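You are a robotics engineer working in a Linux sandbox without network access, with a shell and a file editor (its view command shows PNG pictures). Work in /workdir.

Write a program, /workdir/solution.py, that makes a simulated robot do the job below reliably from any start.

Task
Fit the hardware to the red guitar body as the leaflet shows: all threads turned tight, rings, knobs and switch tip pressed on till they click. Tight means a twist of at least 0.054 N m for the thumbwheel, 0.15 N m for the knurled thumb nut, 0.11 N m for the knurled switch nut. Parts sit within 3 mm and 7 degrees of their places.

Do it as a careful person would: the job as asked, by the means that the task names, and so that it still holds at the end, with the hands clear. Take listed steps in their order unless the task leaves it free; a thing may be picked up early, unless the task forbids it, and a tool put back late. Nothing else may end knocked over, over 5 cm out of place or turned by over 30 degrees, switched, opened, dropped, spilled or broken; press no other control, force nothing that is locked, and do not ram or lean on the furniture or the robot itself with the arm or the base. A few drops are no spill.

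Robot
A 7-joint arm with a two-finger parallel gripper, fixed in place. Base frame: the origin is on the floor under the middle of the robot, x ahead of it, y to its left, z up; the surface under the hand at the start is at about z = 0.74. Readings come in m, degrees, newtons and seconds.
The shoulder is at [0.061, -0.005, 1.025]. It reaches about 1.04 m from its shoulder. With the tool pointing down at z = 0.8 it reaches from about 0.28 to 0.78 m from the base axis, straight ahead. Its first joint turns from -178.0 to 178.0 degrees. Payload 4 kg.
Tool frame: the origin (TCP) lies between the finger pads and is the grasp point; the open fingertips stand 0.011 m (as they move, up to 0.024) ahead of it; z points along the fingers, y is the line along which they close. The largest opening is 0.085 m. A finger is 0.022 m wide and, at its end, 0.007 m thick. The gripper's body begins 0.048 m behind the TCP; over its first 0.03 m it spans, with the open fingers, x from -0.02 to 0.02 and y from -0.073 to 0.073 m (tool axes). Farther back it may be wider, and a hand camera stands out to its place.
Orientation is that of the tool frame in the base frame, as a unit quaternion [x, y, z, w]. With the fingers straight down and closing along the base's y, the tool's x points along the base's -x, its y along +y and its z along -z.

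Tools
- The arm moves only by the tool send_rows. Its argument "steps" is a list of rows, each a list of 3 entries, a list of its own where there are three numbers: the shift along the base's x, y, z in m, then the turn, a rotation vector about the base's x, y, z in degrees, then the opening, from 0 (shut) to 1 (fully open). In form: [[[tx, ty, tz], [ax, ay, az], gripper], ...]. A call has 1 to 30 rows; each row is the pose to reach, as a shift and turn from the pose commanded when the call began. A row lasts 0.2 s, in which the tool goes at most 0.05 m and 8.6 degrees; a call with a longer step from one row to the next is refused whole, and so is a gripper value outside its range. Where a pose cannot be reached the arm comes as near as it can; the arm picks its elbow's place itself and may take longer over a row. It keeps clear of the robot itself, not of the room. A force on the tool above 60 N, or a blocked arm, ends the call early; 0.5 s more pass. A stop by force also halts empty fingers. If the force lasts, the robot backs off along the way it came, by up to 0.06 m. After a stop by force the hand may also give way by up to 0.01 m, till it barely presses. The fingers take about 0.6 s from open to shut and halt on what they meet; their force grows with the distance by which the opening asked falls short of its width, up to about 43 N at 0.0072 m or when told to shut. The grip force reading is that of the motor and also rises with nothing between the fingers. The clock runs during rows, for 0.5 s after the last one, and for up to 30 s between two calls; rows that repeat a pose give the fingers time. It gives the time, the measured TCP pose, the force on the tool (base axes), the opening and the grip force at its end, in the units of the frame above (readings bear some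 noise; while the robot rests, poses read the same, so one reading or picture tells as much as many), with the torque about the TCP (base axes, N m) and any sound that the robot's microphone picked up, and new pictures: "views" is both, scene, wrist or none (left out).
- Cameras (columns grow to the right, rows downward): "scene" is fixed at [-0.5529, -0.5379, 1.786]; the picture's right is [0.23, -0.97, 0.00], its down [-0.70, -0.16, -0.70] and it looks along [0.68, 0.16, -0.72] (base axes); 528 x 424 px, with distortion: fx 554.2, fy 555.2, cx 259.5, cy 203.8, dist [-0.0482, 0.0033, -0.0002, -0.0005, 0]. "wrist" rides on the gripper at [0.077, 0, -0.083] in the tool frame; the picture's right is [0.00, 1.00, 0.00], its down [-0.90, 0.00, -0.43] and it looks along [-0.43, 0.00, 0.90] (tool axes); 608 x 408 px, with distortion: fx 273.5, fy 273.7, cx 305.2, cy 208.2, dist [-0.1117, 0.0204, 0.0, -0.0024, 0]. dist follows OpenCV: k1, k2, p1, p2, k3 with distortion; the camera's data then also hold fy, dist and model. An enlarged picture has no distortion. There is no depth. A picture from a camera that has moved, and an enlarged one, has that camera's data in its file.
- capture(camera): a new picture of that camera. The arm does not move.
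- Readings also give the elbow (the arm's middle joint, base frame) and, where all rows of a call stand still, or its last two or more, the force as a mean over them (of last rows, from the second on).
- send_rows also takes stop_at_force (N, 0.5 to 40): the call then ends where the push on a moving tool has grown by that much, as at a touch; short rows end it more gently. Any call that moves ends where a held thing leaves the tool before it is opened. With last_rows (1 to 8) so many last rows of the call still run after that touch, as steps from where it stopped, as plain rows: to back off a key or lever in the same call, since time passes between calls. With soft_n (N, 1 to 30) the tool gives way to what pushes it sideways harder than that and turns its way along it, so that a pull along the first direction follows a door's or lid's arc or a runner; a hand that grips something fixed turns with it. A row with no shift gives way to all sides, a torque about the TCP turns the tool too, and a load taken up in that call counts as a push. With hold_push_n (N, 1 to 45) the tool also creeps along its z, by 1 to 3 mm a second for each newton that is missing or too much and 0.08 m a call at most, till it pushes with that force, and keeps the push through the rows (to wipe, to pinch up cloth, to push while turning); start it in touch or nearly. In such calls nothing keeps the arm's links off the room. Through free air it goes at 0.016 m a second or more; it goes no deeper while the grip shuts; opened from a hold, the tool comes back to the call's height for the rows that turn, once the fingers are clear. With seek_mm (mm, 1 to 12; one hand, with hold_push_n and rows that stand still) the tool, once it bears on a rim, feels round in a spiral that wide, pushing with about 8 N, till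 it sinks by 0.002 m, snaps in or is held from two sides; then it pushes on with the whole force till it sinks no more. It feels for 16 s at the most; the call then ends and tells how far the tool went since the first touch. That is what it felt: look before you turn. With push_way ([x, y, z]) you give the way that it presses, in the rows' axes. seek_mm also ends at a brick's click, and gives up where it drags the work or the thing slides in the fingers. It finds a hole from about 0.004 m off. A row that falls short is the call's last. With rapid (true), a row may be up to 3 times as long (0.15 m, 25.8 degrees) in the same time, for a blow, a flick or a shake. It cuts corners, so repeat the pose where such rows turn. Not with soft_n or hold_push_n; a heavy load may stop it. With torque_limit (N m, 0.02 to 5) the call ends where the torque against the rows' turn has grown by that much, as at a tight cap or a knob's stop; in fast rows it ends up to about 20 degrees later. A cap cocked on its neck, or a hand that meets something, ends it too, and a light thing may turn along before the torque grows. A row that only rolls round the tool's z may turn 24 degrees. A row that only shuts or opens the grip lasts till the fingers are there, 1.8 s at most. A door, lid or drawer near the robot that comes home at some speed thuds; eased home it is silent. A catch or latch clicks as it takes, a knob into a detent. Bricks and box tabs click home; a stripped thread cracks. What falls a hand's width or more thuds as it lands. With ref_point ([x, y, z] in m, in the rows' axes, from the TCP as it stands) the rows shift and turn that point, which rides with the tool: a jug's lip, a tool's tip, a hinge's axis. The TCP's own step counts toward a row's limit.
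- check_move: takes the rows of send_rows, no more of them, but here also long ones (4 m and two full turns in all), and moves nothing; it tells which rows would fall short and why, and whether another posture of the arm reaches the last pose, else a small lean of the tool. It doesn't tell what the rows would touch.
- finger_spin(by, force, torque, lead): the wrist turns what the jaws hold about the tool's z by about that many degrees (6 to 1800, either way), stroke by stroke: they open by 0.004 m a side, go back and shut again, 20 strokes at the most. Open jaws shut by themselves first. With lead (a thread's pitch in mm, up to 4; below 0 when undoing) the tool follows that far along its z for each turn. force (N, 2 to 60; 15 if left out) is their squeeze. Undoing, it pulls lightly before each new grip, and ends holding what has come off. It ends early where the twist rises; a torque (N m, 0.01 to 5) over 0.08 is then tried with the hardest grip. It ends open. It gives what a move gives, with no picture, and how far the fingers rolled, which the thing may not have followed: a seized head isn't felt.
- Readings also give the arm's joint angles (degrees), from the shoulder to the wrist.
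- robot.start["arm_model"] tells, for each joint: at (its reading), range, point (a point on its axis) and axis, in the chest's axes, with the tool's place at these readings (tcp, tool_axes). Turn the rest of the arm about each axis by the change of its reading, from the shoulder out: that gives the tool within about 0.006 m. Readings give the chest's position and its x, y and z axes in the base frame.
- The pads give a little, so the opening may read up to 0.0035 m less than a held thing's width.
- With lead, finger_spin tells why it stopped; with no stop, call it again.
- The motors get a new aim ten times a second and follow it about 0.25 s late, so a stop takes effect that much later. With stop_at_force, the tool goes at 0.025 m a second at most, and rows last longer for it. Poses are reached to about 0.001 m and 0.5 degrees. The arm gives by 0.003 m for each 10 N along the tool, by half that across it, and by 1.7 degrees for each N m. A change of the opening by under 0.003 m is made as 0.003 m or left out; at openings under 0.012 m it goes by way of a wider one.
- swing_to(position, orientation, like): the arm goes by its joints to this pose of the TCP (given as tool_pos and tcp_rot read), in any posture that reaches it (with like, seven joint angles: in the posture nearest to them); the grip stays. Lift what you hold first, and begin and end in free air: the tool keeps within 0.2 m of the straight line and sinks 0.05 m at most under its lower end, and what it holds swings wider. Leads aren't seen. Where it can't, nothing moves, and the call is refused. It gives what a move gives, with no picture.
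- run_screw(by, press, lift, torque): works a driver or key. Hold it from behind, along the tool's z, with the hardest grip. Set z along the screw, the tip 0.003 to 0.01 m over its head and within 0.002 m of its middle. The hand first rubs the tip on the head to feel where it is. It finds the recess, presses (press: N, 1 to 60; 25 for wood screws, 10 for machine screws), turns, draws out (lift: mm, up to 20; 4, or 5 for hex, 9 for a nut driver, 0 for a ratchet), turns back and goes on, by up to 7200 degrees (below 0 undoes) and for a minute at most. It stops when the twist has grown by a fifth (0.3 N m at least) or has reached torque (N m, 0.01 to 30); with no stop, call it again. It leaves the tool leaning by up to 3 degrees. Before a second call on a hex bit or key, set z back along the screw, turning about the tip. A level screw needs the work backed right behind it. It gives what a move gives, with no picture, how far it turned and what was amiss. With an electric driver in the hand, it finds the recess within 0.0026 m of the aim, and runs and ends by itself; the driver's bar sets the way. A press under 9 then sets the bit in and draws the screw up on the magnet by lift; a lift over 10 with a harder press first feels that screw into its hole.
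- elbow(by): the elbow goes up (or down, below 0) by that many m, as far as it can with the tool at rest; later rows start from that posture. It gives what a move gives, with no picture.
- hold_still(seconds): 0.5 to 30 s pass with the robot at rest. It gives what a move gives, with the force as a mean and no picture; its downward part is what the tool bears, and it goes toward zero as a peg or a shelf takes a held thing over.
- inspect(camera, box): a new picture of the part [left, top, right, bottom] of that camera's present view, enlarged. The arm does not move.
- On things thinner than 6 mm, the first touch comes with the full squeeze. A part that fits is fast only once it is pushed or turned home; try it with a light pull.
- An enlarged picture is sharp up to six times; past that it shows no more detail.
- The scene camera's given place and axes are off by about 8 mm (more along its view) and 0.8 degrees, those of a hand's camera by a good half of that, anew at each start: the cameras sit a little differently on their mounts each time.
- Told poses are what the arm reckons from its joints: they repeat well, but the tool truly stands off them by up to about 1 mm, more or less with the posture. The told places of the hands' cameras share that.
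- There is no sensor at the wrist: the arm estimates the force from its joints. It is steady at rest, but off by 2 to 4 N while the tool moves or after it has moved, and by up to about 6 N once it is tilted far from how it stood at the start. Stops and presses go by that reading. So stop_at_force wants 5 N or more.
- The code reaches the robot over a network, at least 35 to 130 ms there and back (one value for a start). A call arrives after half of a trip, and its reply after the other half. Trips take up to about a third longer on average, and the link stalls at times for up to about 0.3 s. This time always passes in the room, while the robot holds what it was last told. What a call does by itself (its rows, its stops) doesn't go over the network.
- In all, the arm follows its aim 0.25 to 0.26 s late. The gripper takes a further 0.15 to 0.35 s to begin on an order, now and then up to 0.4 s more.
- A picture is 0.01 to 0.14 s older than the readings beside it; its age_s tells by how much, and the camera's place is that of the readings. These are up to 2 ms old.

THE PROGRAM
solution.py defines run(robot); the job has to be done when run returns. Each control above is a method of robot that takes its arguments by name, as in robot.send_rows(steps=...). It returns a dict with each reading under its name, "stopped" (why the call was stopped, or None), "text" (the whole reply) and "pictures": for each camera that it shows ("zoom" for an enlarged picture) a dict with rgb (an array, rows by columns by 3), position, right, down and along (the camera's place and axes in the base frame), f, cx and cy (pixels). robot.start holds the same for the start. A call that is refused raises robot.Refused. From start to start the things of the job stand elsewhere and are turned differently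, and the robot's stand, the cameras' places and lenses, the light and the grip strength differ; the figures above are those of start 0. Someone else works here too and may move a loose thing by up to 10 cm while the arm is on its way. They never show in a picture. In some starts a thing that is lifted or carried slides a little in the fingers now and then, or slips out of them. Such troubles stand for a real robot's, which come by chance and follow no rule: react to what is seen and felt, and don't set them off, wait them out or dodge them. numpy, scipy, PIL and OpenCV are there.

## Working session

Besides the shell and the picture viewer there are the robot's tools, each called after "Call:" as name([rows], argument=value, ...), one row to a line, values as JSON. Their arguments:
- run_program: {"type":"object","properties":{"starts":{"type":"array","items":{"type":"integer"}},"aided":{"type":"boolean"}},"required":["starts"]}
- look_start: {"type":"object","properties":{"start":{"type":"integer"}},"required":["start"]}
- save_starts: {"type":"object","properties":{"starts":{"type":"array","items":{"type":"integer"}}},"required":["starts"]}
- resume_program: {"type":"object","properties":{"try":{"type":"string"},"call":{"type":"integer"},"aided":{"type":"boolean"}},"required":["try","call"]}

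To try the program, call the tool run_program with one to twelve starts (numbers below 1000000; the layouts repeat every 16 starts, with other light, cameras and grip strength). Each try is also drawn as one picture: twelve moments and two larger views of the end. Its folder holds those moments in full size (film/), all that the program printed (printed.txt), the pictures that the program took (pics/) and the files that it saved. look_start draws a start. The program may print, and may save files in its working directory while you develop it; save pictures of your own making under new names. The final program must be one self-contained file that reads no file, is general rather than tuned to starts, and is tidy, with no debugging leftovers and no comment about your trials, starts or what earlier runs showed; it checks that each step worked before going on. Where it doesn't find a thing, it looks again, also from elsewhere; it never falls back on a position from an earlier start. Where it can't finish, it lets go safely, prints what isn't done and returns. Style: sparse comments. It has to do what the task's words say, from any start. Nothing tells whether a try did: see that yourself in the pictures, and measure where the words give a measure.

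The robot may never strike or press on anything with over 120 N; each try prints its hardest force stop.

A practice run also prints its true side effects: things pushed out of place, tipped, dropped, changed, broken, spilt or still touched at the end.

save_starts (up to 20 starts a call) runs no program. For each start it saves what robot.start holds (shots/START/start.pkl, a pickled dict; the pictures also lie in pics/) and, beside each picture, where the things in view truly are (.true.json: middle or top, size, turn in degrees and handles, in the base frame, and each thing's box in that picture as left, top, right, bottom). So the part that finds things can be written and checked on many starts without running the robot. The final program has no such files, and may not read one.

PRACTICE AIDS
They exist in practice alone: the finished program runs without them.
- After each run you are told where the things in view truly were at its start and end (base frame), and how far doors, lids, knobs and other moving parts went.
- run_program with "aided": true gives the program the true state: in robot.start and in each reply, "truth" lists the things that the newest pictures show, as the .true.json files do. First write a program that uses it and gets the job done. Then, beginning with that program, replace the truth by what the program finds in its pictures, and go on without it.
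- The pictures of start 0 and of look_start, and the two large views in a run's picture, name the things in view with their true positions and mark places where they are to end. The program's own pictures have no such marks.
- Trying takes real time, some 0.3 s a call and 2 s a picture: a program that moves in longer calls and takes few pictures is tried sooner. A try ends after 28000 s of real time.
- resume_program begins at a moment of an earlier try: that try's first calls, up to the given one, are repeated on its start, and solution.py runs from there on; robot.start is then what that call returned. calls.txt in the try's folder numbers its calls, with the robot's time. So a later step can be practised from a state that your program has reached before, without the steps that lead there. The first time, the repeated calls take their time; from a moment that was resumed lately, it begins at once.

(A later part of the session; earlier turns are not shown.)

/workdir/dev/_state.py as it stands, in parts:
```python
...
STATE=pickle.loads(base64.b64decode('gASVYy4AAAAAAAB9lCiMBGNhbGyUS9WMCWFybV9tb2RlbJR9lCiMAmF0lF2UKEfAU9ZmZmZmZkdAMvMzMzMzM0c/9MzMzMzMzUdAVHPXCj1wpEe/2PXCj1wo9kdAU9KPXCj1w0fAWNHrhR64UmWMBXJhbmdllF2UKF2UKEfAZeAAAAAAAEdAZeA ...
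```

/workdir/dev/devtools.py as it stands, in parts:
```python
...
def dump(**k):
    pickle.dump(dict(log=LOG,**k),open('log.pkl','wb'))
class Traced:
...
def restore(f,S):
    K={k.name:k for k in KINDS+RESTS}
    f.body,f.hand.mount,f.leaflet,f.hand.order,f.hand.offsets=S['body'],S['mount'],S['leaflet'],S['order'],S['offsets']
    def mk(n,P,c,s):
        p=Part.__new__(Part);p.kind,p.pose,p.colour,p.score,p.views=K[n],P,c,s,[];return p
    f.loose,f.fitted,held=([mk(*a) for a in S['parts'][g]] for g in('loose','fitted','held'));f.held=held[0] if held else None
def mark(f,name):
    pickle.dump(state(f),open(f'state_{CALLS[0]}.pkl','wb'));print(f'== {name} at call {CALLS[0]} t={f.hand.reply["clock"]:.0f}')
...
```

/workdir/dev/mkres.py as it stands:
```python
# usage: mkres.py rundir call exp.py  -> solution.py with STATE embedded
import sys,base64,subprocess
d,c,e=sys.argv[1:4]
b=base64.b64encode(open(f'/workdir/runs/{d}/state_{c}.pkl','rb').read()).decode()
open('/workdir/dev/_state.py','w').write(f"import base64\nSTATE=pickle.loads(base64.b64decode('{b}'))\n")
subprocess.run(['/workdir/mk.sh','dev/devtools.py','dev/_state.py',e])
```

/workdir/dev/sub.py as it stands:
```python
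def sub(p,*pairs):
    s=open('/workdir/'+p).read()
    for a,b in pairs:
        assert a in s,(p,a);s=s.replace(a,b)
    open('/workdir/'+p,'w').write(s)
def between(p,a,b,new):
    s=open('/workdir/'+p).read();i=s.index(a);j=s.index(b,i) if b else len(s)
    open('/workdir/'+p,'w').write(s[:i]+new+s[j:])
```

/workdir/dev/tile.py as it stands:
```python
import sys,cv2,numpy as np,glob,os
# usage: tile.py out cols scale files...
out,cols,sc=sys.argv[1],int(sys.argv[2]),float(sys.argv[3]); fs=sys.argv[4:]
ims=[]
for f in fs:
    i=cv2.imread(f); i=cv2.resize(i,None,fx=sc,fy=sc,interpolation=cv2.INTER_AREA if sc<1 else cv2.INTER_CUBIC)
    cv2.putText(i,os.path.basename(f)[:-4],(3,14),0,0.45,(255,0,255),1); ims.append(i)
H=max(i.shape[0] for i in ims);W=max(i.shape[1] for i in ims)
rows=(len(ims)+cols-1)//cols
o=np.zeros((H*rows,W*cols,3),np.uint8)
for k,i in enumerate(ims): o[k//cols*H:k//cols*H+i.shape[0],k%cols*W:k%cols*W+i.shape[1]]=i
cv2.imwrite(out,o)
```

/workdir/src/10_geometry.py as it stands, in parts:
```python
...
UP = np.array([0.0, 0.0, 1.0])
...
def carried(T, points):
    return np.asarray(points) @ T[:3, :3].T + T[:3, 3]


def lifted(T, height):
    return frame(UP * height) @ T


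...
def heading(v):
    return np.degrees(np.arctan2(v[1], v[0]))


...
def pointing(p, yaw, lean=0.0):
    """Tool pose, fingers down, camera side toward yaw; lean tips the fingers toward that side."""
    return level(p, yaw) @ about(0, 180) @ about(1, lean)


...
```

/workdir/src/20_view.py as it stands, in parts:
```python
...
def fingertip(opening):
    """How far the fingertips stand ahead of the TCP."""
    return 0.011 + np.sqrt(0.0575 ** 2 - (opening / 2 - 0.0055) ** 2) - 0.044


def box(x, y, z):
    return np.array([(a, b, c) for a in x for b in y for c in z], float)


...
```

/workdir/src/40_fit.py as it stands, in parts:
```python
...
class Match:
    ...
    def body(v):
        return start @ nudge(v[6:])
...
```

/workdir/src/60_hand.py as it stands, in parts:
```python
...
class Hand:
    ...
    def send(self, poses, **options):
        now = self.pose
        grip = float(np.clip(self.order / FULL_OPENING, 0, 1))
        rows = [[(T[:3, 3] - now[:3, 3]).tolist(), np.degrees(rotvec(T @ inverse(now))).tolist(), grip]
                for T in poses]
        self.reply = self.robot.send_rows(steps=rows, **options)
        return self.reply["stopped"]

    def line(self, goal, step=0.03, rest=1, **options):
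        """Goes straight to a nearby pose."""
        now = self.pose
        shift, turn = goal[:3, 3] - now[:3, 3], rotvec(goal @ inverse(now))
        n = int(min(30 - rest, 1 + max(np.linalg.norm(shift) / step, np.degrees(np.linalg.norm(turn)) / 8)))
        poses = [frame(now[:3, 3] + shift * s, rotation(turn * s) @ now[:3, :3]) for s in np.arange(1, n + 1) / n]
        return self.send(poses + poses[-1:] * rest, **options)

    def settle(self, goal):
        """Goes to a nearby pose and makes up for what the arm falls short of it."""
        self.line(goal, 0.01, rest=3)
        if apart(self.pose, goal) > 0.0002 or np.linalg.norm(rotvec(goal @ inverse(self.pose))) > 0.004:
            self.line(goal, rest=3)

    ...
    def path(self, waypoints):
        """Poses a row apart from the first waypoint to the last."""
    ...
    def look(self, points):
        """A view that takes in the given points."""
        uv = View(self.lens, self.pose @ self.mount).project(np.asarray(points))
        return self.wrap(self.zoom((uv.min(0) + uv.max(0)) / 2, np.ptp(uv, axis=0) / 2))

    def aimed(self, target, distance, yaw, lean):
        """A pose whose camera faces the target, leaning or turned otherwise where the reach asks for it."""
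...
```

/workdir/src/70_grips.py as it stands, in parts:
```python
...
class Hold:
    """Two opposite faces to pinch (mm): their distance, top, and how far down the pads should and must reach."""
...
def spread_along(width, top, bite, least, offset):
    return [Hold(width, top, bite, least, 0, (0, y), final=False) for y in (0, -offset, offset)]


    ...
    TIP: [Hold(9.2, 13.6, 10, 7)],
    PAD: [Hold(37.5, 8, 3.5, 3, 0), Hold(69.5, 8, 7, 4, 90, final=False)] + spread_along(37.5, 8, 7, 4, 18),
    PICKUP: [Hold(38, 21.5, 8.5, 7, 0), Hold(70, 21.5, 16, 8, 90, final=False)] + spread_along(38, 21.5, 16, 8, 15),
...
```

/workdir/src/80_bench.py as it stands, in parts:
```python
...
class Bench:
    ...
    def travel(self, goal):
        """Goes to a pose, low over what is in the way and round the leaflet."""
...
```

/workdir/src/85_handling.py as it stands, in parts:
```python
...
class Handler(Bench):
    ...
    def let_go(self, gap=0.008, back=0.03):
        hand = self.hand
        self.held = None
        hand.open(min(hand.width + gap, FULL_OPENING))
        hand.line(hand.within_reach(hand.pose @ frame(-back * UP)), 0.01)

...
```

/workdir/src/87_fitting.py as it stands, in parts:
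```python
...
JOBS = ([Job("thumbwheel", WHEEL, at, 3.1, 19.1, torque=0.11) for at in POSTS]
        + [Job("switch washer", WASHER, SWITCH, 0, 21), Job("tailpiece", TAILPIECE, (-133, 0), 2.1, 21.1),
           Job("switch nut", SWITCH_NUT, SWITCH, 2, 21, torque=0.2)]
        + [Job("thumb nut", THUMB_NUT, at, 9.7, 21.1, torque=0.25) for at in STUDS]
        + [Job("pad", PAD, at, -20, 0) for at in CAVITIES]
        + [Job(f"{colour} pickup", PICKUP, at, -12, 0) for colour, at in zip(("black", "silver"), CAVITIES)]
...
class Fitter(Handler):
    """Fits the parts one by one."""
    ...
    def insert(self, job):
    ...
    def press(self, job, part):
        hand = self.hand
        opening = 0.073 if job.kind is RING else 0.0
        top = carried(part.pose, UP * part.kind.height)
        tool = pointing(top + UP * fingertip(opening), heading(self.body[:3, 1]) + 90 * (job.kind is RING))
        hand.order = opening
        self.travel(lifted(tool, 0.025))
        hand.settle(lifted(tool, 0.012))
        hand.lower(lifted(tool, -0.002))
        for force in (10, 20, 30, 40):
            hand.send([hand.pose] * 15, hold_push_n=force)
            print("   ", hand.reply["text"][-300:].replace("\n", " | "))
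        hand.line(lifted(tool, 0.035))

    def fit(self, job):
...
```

Call:
resume_program(try="017_start9", call=213, aided=true)

```text
start 9: the program ran to its end; ended at 1409 s after 196 calls; force stops 0; side effects: gb pad1 is still touched; picture: runs/018_start9/film.png
truly, at the start (base frame, m): pickup pad middle [0.08, -0.46, 0.744], turned -138.0 degrees; silver pickup middle [0.005, -0.504, 0.751], turned 101.0 degrees; pickup pad middle [0.448, -0.064, 0.744], turned -134.0 degrees; black pickup middle [0.529, -0.042, 0.751], turned -55.0 degrees; guitar bridge middle [0.723, -0.249, 0.747], turned -46.0 degrees; tailpiece middle [0.759, -0.349, 0.747], turned -122.0 degrees; switch washer middle [0.139, -0.623, 0.749], turned -135.0 degrees; pickguard middle [0.259, -0.675, 0.749], turned -141.0 degrees; pickup ring middle [0.169, -0.567, 0.743], turned 41.0 degrees; pickup ring middle [0.558, -0.17, 0.743], turned 72.0 degrees; thumbwheel middle [0.586, -0.117, 0.744], turned -127.0 degrees; knurled thumb nut middle [0.58, 0.015, 0.745], turned -99.0 degrees; thumbwheel middle [0.607, -0.07, 0.751], turned -135.0 degrees; knurled thumb nut middle [0.438, -0.116, 0.745], turned -48.0 degrees; gold knob middle [0.025, -0.591, 0.747], turned 152.0 degrees; gold knob middle [0.629, -0.241, 0.747], turned 114.0 degrees
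truly, at the end (base frame, m): pickup pad middle [0.08, -0.46, 0.744], turned -138.0 degrees; silver pickup middle [0.005, -0.504, 0.751], turned 101.0 degrees; pickup pad middle [0.451, -0.061, 0.744], turned -134.0 degrees; black pickup middle [0.529, -0.042, 0.751], turned -55.0 degrees; guitar bridge middle [0.723, -0.249, 0.747], turned -46.0 degrees; tailpiece middle [0.45, -0.291, 0.795], turned -134.0 degrees; switch washer middle [0.328, -0.541, 0.787], turned -100.0 degrees; pickguard middle [0.259, -0.675, 0.749], turned -141.0 degrees; pickup ring middle [0.169, -0.567, 0.743], turned 41.0 degrees; pickup ring middle [0.558, -0.17, 0.743], turned 72.0 degrees; thumbwheel middle [0.392, -0.296, 0.792], turned -136.0 degrees; knurled thumb nut middle [0.479, -0.32, 0.801], turned -142.0 degrees; thumbwheel middle [0.445, -0.348, 0.792], turned -175.0 degrees; knurled thumb nut middle [0.421, -0.262, 0.801], turned -118.0 degrees; gold knob middle [0.629, -0.241, 0.747], turned 114.0 degrees; black knob middle [0.294, -0.789, 0.747], turned 142.0 degrees
Tz 0.22 stop None w 20.9  [(-117.0, 0.801)]
lim 0.6 turned 8.8 Tz 0.30 stop None w 20.9  [(-118.0, 0.801)]
thumb nut [(-143.0, 0.801)]
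lim 0.08 turned 8.9 Tz -0.07 stop None w 19.6  [(-143.0, 0.801)]
lim 0.15 turned 8.9 Tz 0.07 stop None w 19.6  [(-143.0, 0.801)]
lim 0.2 turned 8.8 Tz -0.01 stop None w 19.6  [(-143.0, 0.801)]
lim 0.3 turned 8.9 Tz -0.03 stop None w 19.6  [(-143.0, 0.801)]
lim 0.4 turned 8.5 Tz 0.11 stop None w 19.6  [(-143.0, 0.801)]
lim 0.6 turned 8.9 Tz -0.09 stop None w 19.6  [(-142.0, 0.801)]
switch nut []
lim 0.08 turned 0.7 Tz -0.03 stop stopped in row 3: the torque grew by the amount asked; the commanded p w 18.7  []
lim 0.15 turned 2.9 Tz 0.05 stop stopped in row 7: the torque grew by the amount asked; the commanded p w 18.7  []
lim 0.2 turned 8.2 Tz 0.10 stop stopped in row 18: the torque grew by the amount asked; the commanded  w 18.5  []
lim 0.3 turned 8.4 Tz 0.22 stop None w 18.5  []
lim 0.4 turned 8.8 Tz 0.12 stop None w 18.5  []
lim 0.6 turned 8.9 Tz 0.29 stop None w 18.5  []
thumbwheel [(-175.0, 0.792)]
lim 0.08 turned 0.1 Tz 0.17 stop stopped in row 2: the torque grew by the amount asked; the commanded p w 16.7  [(-175.0, 0.792)]
lim 0.15 turned 0.2 Tz 0.19 stop stopped in row 3: the torque grew by the amount asked; the commanded p w 16.7  [(-176.0, 0.792)]
lim 0.2 turned 0.5 Tz 0.18 stop stopped in row 3: the torque grew by the amount asked; the commanded p w 16.7  [(-176.0, 0.792)]
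lim 0.3 turned 0.5 Tz 0.33 stop stopped in row 4: the torque grew by the amount asked; the commanded p w 16.7  [(-176.0, 0.792)]
lim 0.4 turned 0.5 Tz 0.36 stop stopped in row 4: the torque grew by the amount asked; the commanded p w 16.7  [(-176.0, 0.792)]
lim 0.6 turned 8.3 Tz 0.44 stop None w 17.6  [(-176.0, 0.792)]
  #397 send_rows {} p[-292.17 -162.33   11.71] F[-0.3 -1.1  0.2] Tz0.070 w48.4 g0 stop=None {}
  #398 send_rows {'stop_at_force': 8} p[-292.73 -161.76  -18.09] F[-0.4 -1.1  0.9] Tz0.050 w48.4 g0 stop=None {}
  #400 send_rows {} p[-292.73 -161.76  -18.09] F[-0.4 -1.3  1.1] Tz0.050 w40.5 g0 stop=None {}
  #402 send_rows {} p[-292.8  -161.69  -17.39] F[ 0.1 -0.9  3.4] Tz-0.040 w36.7 g0 stop=None {}
  #404 send_rows {} p[-293.3  -161.62  -15.39] F[0.2 0.  2.2] Tz-0.060 w33.7 g0 stop=stopped in row 2: the held thing left the tool; the commande {}
  #406 send_rows {} p[-293.23 -161.55  -15.09] F[ 0.1 -0.1  1.9] Tz-0.030 w30.8 g0 stop=None {}
  #408 send_rows {} p[-293.3  -161.62  -14.89] F[ 0.2 -0.9  4.7] Tz0.110 w27.5 g0 stop=None {}
```

```bash
cd /workdir; cut -c1-200 runs/018_start9/printed.txt; python3 dev/tile.py v/a.png 3 0.8 $(ls runs/018_start9/pics/*zoom.png | tail -6)
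```

```text
free lim 0.02 turned 7.3 Tz -0.06 stop stopped in row 2: the torque grew by the amount asked; the commanded p w 29.3 
free lim 0.02 turned -11.2 Tz -0.05 stop stopped in row 4: the torque grew by the amount asked; the commanded p w 29.3 
free lim 0.04 turned 1.3 Tz 0.11 stop stopped in row 1: the torque grew by the amount asked; the commanded p w 29.3 
free lim 0.04 turned -0.8 Tz -0.02 stop stopped in row 2: the torque grew by the amount asked; the commanded p w 29.3 
free lim 0.08 turned 54.5 Tz -0.09 stop stopped in row 4: the torque grew by the amount asked; the commanded p w 29.3 
free lim 0.08 turned -120.3 Tz -0.06 stop None w 29.3 
thumb nut [(-117.0, 0.801)]
lim 0.08 turned 0.0 Tz 0.07 stop stopped in row 2: the torque grew by the amount asked; the commanded p w 20.9  [(-117.0, 0.801)]
lim 0.15 turned 0.0 Tz -0.17 stop stopped in row 3: the torque grew by the amount asked; the commanded p w 20.9  [(-117.0, 0.801)]
lim 0.2 turned 0.1 Tz 0.25 stop stopped in row 3: the torque grew by the amount asked; the commanded p w 20.9  [(-117.0, 0.801)]
lim 0.3 turned 0.2 Tz -0.05 stop stopped in row 4: the torque grew by the amount asked; the commanded p w 20.9  [(-117.0, 0.801)]
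lim 0.4 turned 8.9 Tz 0.22 stop None w 20.9  [(-117.0, 0.801)]
lim 0.6 turned 8.8 Tz 0.30 stop None w 20.9  [(-118.0, 0.801)]
thumb nut [(-143.0, 0.801)]
lim 0.08 turned 8.9 Tz -0.07 stop None w 19.6  [(-143.0, 0.801)]
lim 0.15 turned 8.9 Tz 0.07 stop None w 19.6  [(-143.0, 0.801)]
lim 0.2 turned 8.8 Tz -0.01 stop None w 19.6  [(-143.0, 0.801)]
lim 0.3 turned 8.9 Tz -0.03 stop None w 19.6  [(-143.0, 0.801)]
lim 0.4 turned 8.5 Tz 0.11 stop None w 19.6  [(-143.0, 0.801)]
lim 0.6 turned 8.9 Tz -0.09 stop None w 19.6  [(-142.0, 0.801)]
switch nut []
lim 0.08 turned 0.7 Tz -0.03 stop stopped in row 3: the torque grew by the amount asked; the commanded p w 18.7  []
lim 0.15 turned 2.9 Tz 0.05 stop stopped in row 7: the torque grew by the amount asked; the commanded p w 18.7  []
lim 0.2 turned 8.2 Tz 0.10 stop stopped in row 18: the torque grew by the amount asked; the commanded  w 18.5  []
lim 0.3 turned 8.4 Tz 0.22 stop None w 18.5  []
lim 0.4 turned 8.8 Tz 0.12 stop None w 18.5  []
lim 0.6 turned 8.9 Tz 0.29 stop None w 18.5  []
thumbwheel [(-175.0, 0.792)]
lim 0.08 turned 0.1 Tz 0.17 stop stopped in row 2: the torque grew by the amount asked; the commanded p w 16.7  [(-175.0, 0.792)]
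lim 0.15 turned 0.2 Tz 0.19 stop stopped in row 3: the torque grew by the amount asked; the commanded p w 16.7  [(-176.0, 0.792)]
lim 0.2 turned 0.5 Tz 0.18 stop stopped in row 3: the torque grew by the amount asked; the commanded p w 16.7  [(-176.0, 0.792)]
lim 0.3 turned 0.5 Tz 0.33 stop stopped in row 4: the torque grew by the amount asked; the commanded p w 16.7  [(-176.0, 0.792)]
lim 0.4 turned 0.5 Tz 0.36 stop stopped in row 4: the torque grew by the amount asked; the commanded p w 16.7  [(-176.0, 0.792)]
lim 0.6 turned 8.3 Tz 0.44 stop None w 17.6  [(-176.0, 0.792)]
  #397 send_rows {} p[-292.17 -162.33   11.71] F[-0.3 -1.1  0.2] Tz0.070 w48.4 g0 stop=None {}
  #398 send_rows {'stop_at_force': 8} p[-292.73 -161.76  -18.09] F[-0.4 -1.1  0.9] Tz0.050 w48.4 g0 stop=None {}
  #400 send_rows {} p[-292.73 -161.76  -18.09] F[-0.4 -1.3  1.1] Tz0.050 w40.5 g0 stop=None {}
  #402 send_rows {} p[-292.8  -161.69  -17.39] F[ 0.1 -0.9  3.4] Tz-0.040 w36.7 g0 stop=None {}
  #404 send_rows {} p[-293.3  -161.62  -15.39] F[0.2 0.  2.2] Tz-0.060 w33.7 g0 stop=stopped in row 2: the held thing left the tool; the commande {}
  #406 send_rows {} p[-293.23 -161.55  -15.09] F[ 0.1 -0.1  1.9] Tz-0.030 w30.8 g0 stop=None {}
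  #408 send_rows {} p[-293.3  -161.62  -14.89] F[ 0.2 -0.9  4.7] Tz0.110 w27.5 g0 stop=None {}
```

```bash
cd /workdir
ls runs/018_start9/pics | tail -4
```

```text
451_zoom.json
451_zoom.png
453_zoom.json
453_zoom.png
```

View /workdir/v/a.png

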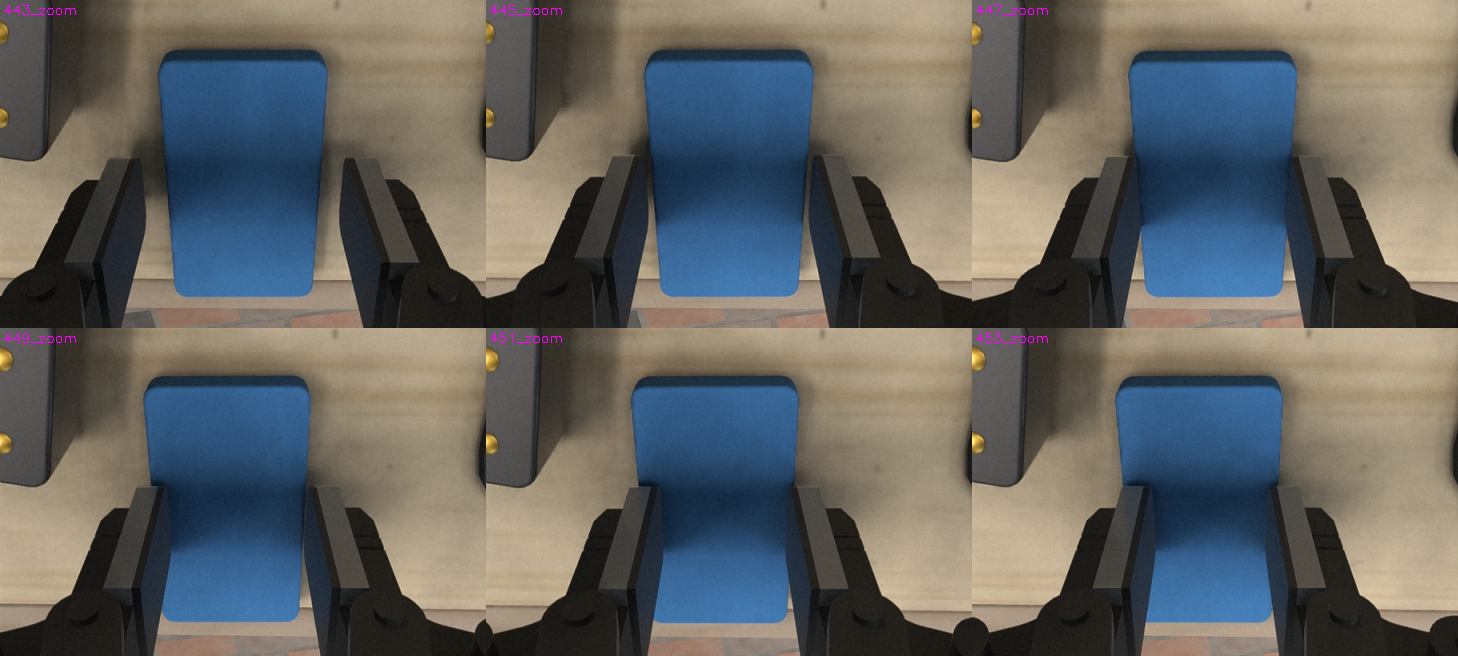

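```bash
cd /workdir && python3 - <<'EOF'
import sys;sys.path.insert(0,'dev')
from sub import *
sub('src/70_grips.py',("PAD: [Hold(37.5, 8, 3.5, 3, 0), Hold(69.5, 8, 7, 4, 90, final=False)] + spread_along(37.5, 8, 7, 4, 18)","PAD: [Hold(37.5, 8, 6.5, 5.5, 0), Hold(69.5, 8, 7, 5.5, 90)] + spread_along(37.5, 8, 7, 5.5, 18)"))
sub('src/87_fitting.py',("THUMB_NUT, at, 9.7,","THUMB_NUT, at, 10,"),
("""        for force in (10, 20, 30, 40):
            hand.send([hand.pose] * 15, hold_push_n=force)
            print("   ", hand.reply["text"][-300:].replace("\\n", " | "))
""","""        for i in range(7):
            hand.send([hand.pose] * 8, hold_push_n=10 + 5 * i)
"""))
EOF
cat > dev/e12.py <<'EOF'
def run(robot):
    R=Traced(robot);f=Fitter(R);R.bench=f;hand=f.hand
    restore(f,STATE)
    p=carried(f.body,[-.105,.103,0])
    for w in (0,.02,.04,.073):
        hand.order=w;T=pointing(p+UP*fingertip(w),heading(f.body[:3,1]))
        f.travel(lifted(T,.01));hand.settle(lifted(T,.003));hand.line(lifted(T,-.004),.0004,stop_at_force=6);print('tip',w,fingertip(hand.width));hand.line(lifted(T,.01))
    for job in JOBS[len(f.fitted):]:
        print('=====',job.name,job.at)
        try:
            f.fit(job);mark(f,'done')
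        except Exception as e:
            _tb.print_exc(file=__import__('sys').stdout)
            try:
                f.let_go()
            except Exception: break
    try:
        for x,yaw in((-.1,0),(.06,0),(-.133,90),(-.133,-90)):
            f.travel(hand.aimed(carried(f.body,[x,0,0]),.25,heading(f.body[:3,1])+yaw,0 if yaw==0 else -15));hand.look(carried(f.body,box([x-.1,x+.1],[-.12,.12],[0])*(1,.5 if yaw else 1,1)))
    except Exception: _tb.print_exc(file=__import__('sys').stdout)
    dump()
EOF
python3 dev/mkres.py 017_start9 213 dev/e12.py
```

```text
(no output)
```

Call:
resume_program(try="017_start9", call=213)

```text
start 9: the program ran to its end; ended at 1730 s after 348 calls; force stops 0; side effects: none; picture: runs/019_start9/film.png
truly, at the start (base frame, m): pickup pad middle [0.08, -0.46, 0.744], turned -138.0 degrees; silver pickup middle [0.005, -0.504, 0.751], turned 101.0 degrees; pickup pad middle [0.448, -0.064, 0.744], turned -134.0 degrees; black pickup middle [0.529, -0.042, 0.751], turned -55.0 degrees; guitar bridge middle [0.723, -0.249, 0.747], turned -46.0 degrees; tailpiece middle [0.759, -0.349, 0.747], turned -122.0 degrees; switch washer middle [0.139, -0.623, 0.749], turned -135.0 degrees; pickguard middle [0.259, -0.675, 0.749], turned -141.0 degrees; pickup ring middle [0.169, -0.567, 0.743], turned 41.0 degrees; pickup ring middle [0.558, -0.17, 0.743], turned 72.0 degrees; thumbwheel middle [0.586, -0.117, 0.744], turned -127.0 degrees; knurled thumb nut middle [0.58, 0.015, 0.745], turned -99.0 degrees; thumbwheel middle [0.607, -0.07, 0.751], turned -135.0 degrees; knurled thumb nut middle [0.438, -0.116, 0.745], turned -48.0 degrees; gold knob middle [0.025, -0.591, 0.747], turned 152.0 degrees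; gold knob middle [0.629, -0.241, 0.747], turned 114.0 degrees
truly, at the end (base frame, m): pickup pad middle [0.051, -0.451, 0.744], turned -139.0 degrees; silver pickup middle [0.324, -0.417, 0.777], turned -135.0 degrees; black pickup middle [0.387, -0.353, 0.785], turned -135.0 degrees; guitar bridge middle [0.418, -0.322, 0.801], turned -135.0 degrees; tailpiece middle [0.45, -0.291, 0.795], turned -134.0 degrees; switch washer middle [0.329, -0.541, 0.787], turned -100.0 degrees; pickguard middle [0.269, -0.367, 0.795], turned -135.0 degrees; pickup ring middle [0.318, -0.41, 0.791], turned 45.0 degrees; pickup ring middle [0.387, -0.353, 0.79], turned 45.0 degrees; thumbwheel middle [0.392, -0.296, 0.792], turned -136.0 degrees; knurled thumb nut middle [0.479, -0.32, 0.801], turned -143.0 degrees; thumbwheel middle [0.445, -0.348, 0.792], turned -175.0 degrees; knurled thumb nut middle [0.421, -0.262, 0.801], turned -116.0 degrees; gold knob middle [0.315, -0.295, 0.795], turned -167.0 degrees; gold knob middle [0.334, -0.246, 0.795], turned 93.0 degrees; black knob middle [0.37, -0.21, 0.795], turned -179.0 degrees
old_push_n': 15} p[ -82.92 -112.86   40.41] F[-2.   2.  14.8] Tz0.090 w0.0 g45 stop=None {}
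  #518 send_rows {'hold_push_n': 20} p[ -82.99 -113.08   39.01] F[-2.9  3.  20.4] Tz0.000 w0.0 g45 stop=None {'heard': 'snap'}
  #519 send_rows {'hold_push_n': 25} p[ -83.06 -113.15   38.91] F[-3.3  3.2 24.4] Tz-0.010 w0.0 g45 stop=None {}
  #520 send_rows {'hold_push_n': 30} p[ -83.06 -113.15   38.91] F[-4.   3.8 29. ] Tz-0.010 w0.0 g45 stop=None {}
  #521 send_rows {'hold_push_n': 35} p[ -83.06 -113.15   38.81] F[-4.9  4.5 33.7] Tz-0.010 w0.0 g45 stop=None {}
  #522 send_rows {'hold_push_n': 40} p[ -82.99 -113.08   38.81] F[-5.9  5.5 40.6] Tz0.000 w0.0 g45 stop=None {}
   gauge [ 0.05 -0.3   0.6 ] rot[  0.03   0.15 -19.97] 0.9040623207887014
== done at call 524 t=1660
===== gold knob (-35, -92)
 [526] approach knob [379.23 -87.82  -0.16] rot[ 0.02 -0.05 -0.  ] final=True cost=0.0 tilt=0 open=36 held=[-0.    0.   26.07]
  #528 send_rows {'stop_at_force': 8} p[379.   -87.64 -20.59] F[ 1.5 -0.9  0.5] Tz0.000 w36.1 g0 stop=None {}
 [530] grasp w=24.9 g=49
 [532] check_hold shift [ 0.48  0.04 -0.15] rot [-0.44  2.8  -0.  ] w=24.9
 [533] sight_body [ 0.04 -0.63 -0.12] rot[-0.    0.    0.04]
  #536 send_rows {'stop_at_force': 7} p[-35.29 -91.31  29.41] F[ 1.  -1.5  5.4] Tz0.100 w24.9 g49 stop=None {}
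   short 2.5883237088375 foot [-35.24 -91.52   3.82] rot[-0.03 -0.22 40.07]
   gauge [-0.13 -0.31  1.39] rot[-0.11  0.06 40.04] 0.896538477412538
  #543 send_rows {'stop_at_force': 7} p[-34.93 -92.09  40.91] F[ 0.5 -0.1  1.1] Tz-0.070 w0.0 g45 stop=stopped in row 16: the force on the tool changed by as much  {}
  #544 send_rows {'hold_push_n': 10} p[-34.72 -91.74  40.61] F[-0.9  1.6  9.7] Tz-0.070 w0.0 g45 stop=None {}
  #545 send_rows {'hold_push_n': 15} p[-34.72 -91.74  40.41] F[-1.9  2.8 16.3] Tz-0.070 w0.0 g45 stop=None {}
  #546 send_rows {'hold_push_n': 20} p[-34.65 -91.66  39.91] F[-2.8  3.6 20.9] Tz-0.060 w0.0 g45 stop=None {}
  #547 send_rows {'hold_push_n': 25} p[-34.58 -91.59  39.81] F[-3.5  4.4 25.1] Tz-0.070 w0.0 g44 stop=None {}
  #548 send_rows {'hold_push_n': 30} p[-34.44 -92.02  39.11] F[-4.3  5.3 29.4] Tz0.040 w0.0 g45 stop=None {'heard': 'snap'}
  #549 send_rows {'hold_push_n': 35} p[-34.44 -92.02  39.01] F[-5.2  6.4 36.4] Tz0.040 w0.0 g44 stop=None {}
  #550 send_rows {'hold_push_n': 40} p[-34.44 -92.02  39.01] F[-5.8  7.1 40.5] Tz0.040 w0.0 g45 stop=None {}
   gauge [ 0.03 -0.18  0.9 ] rot[ 0.1   0.36 39.95] 0.8903598539207292
== done at call 552 t=1713
```

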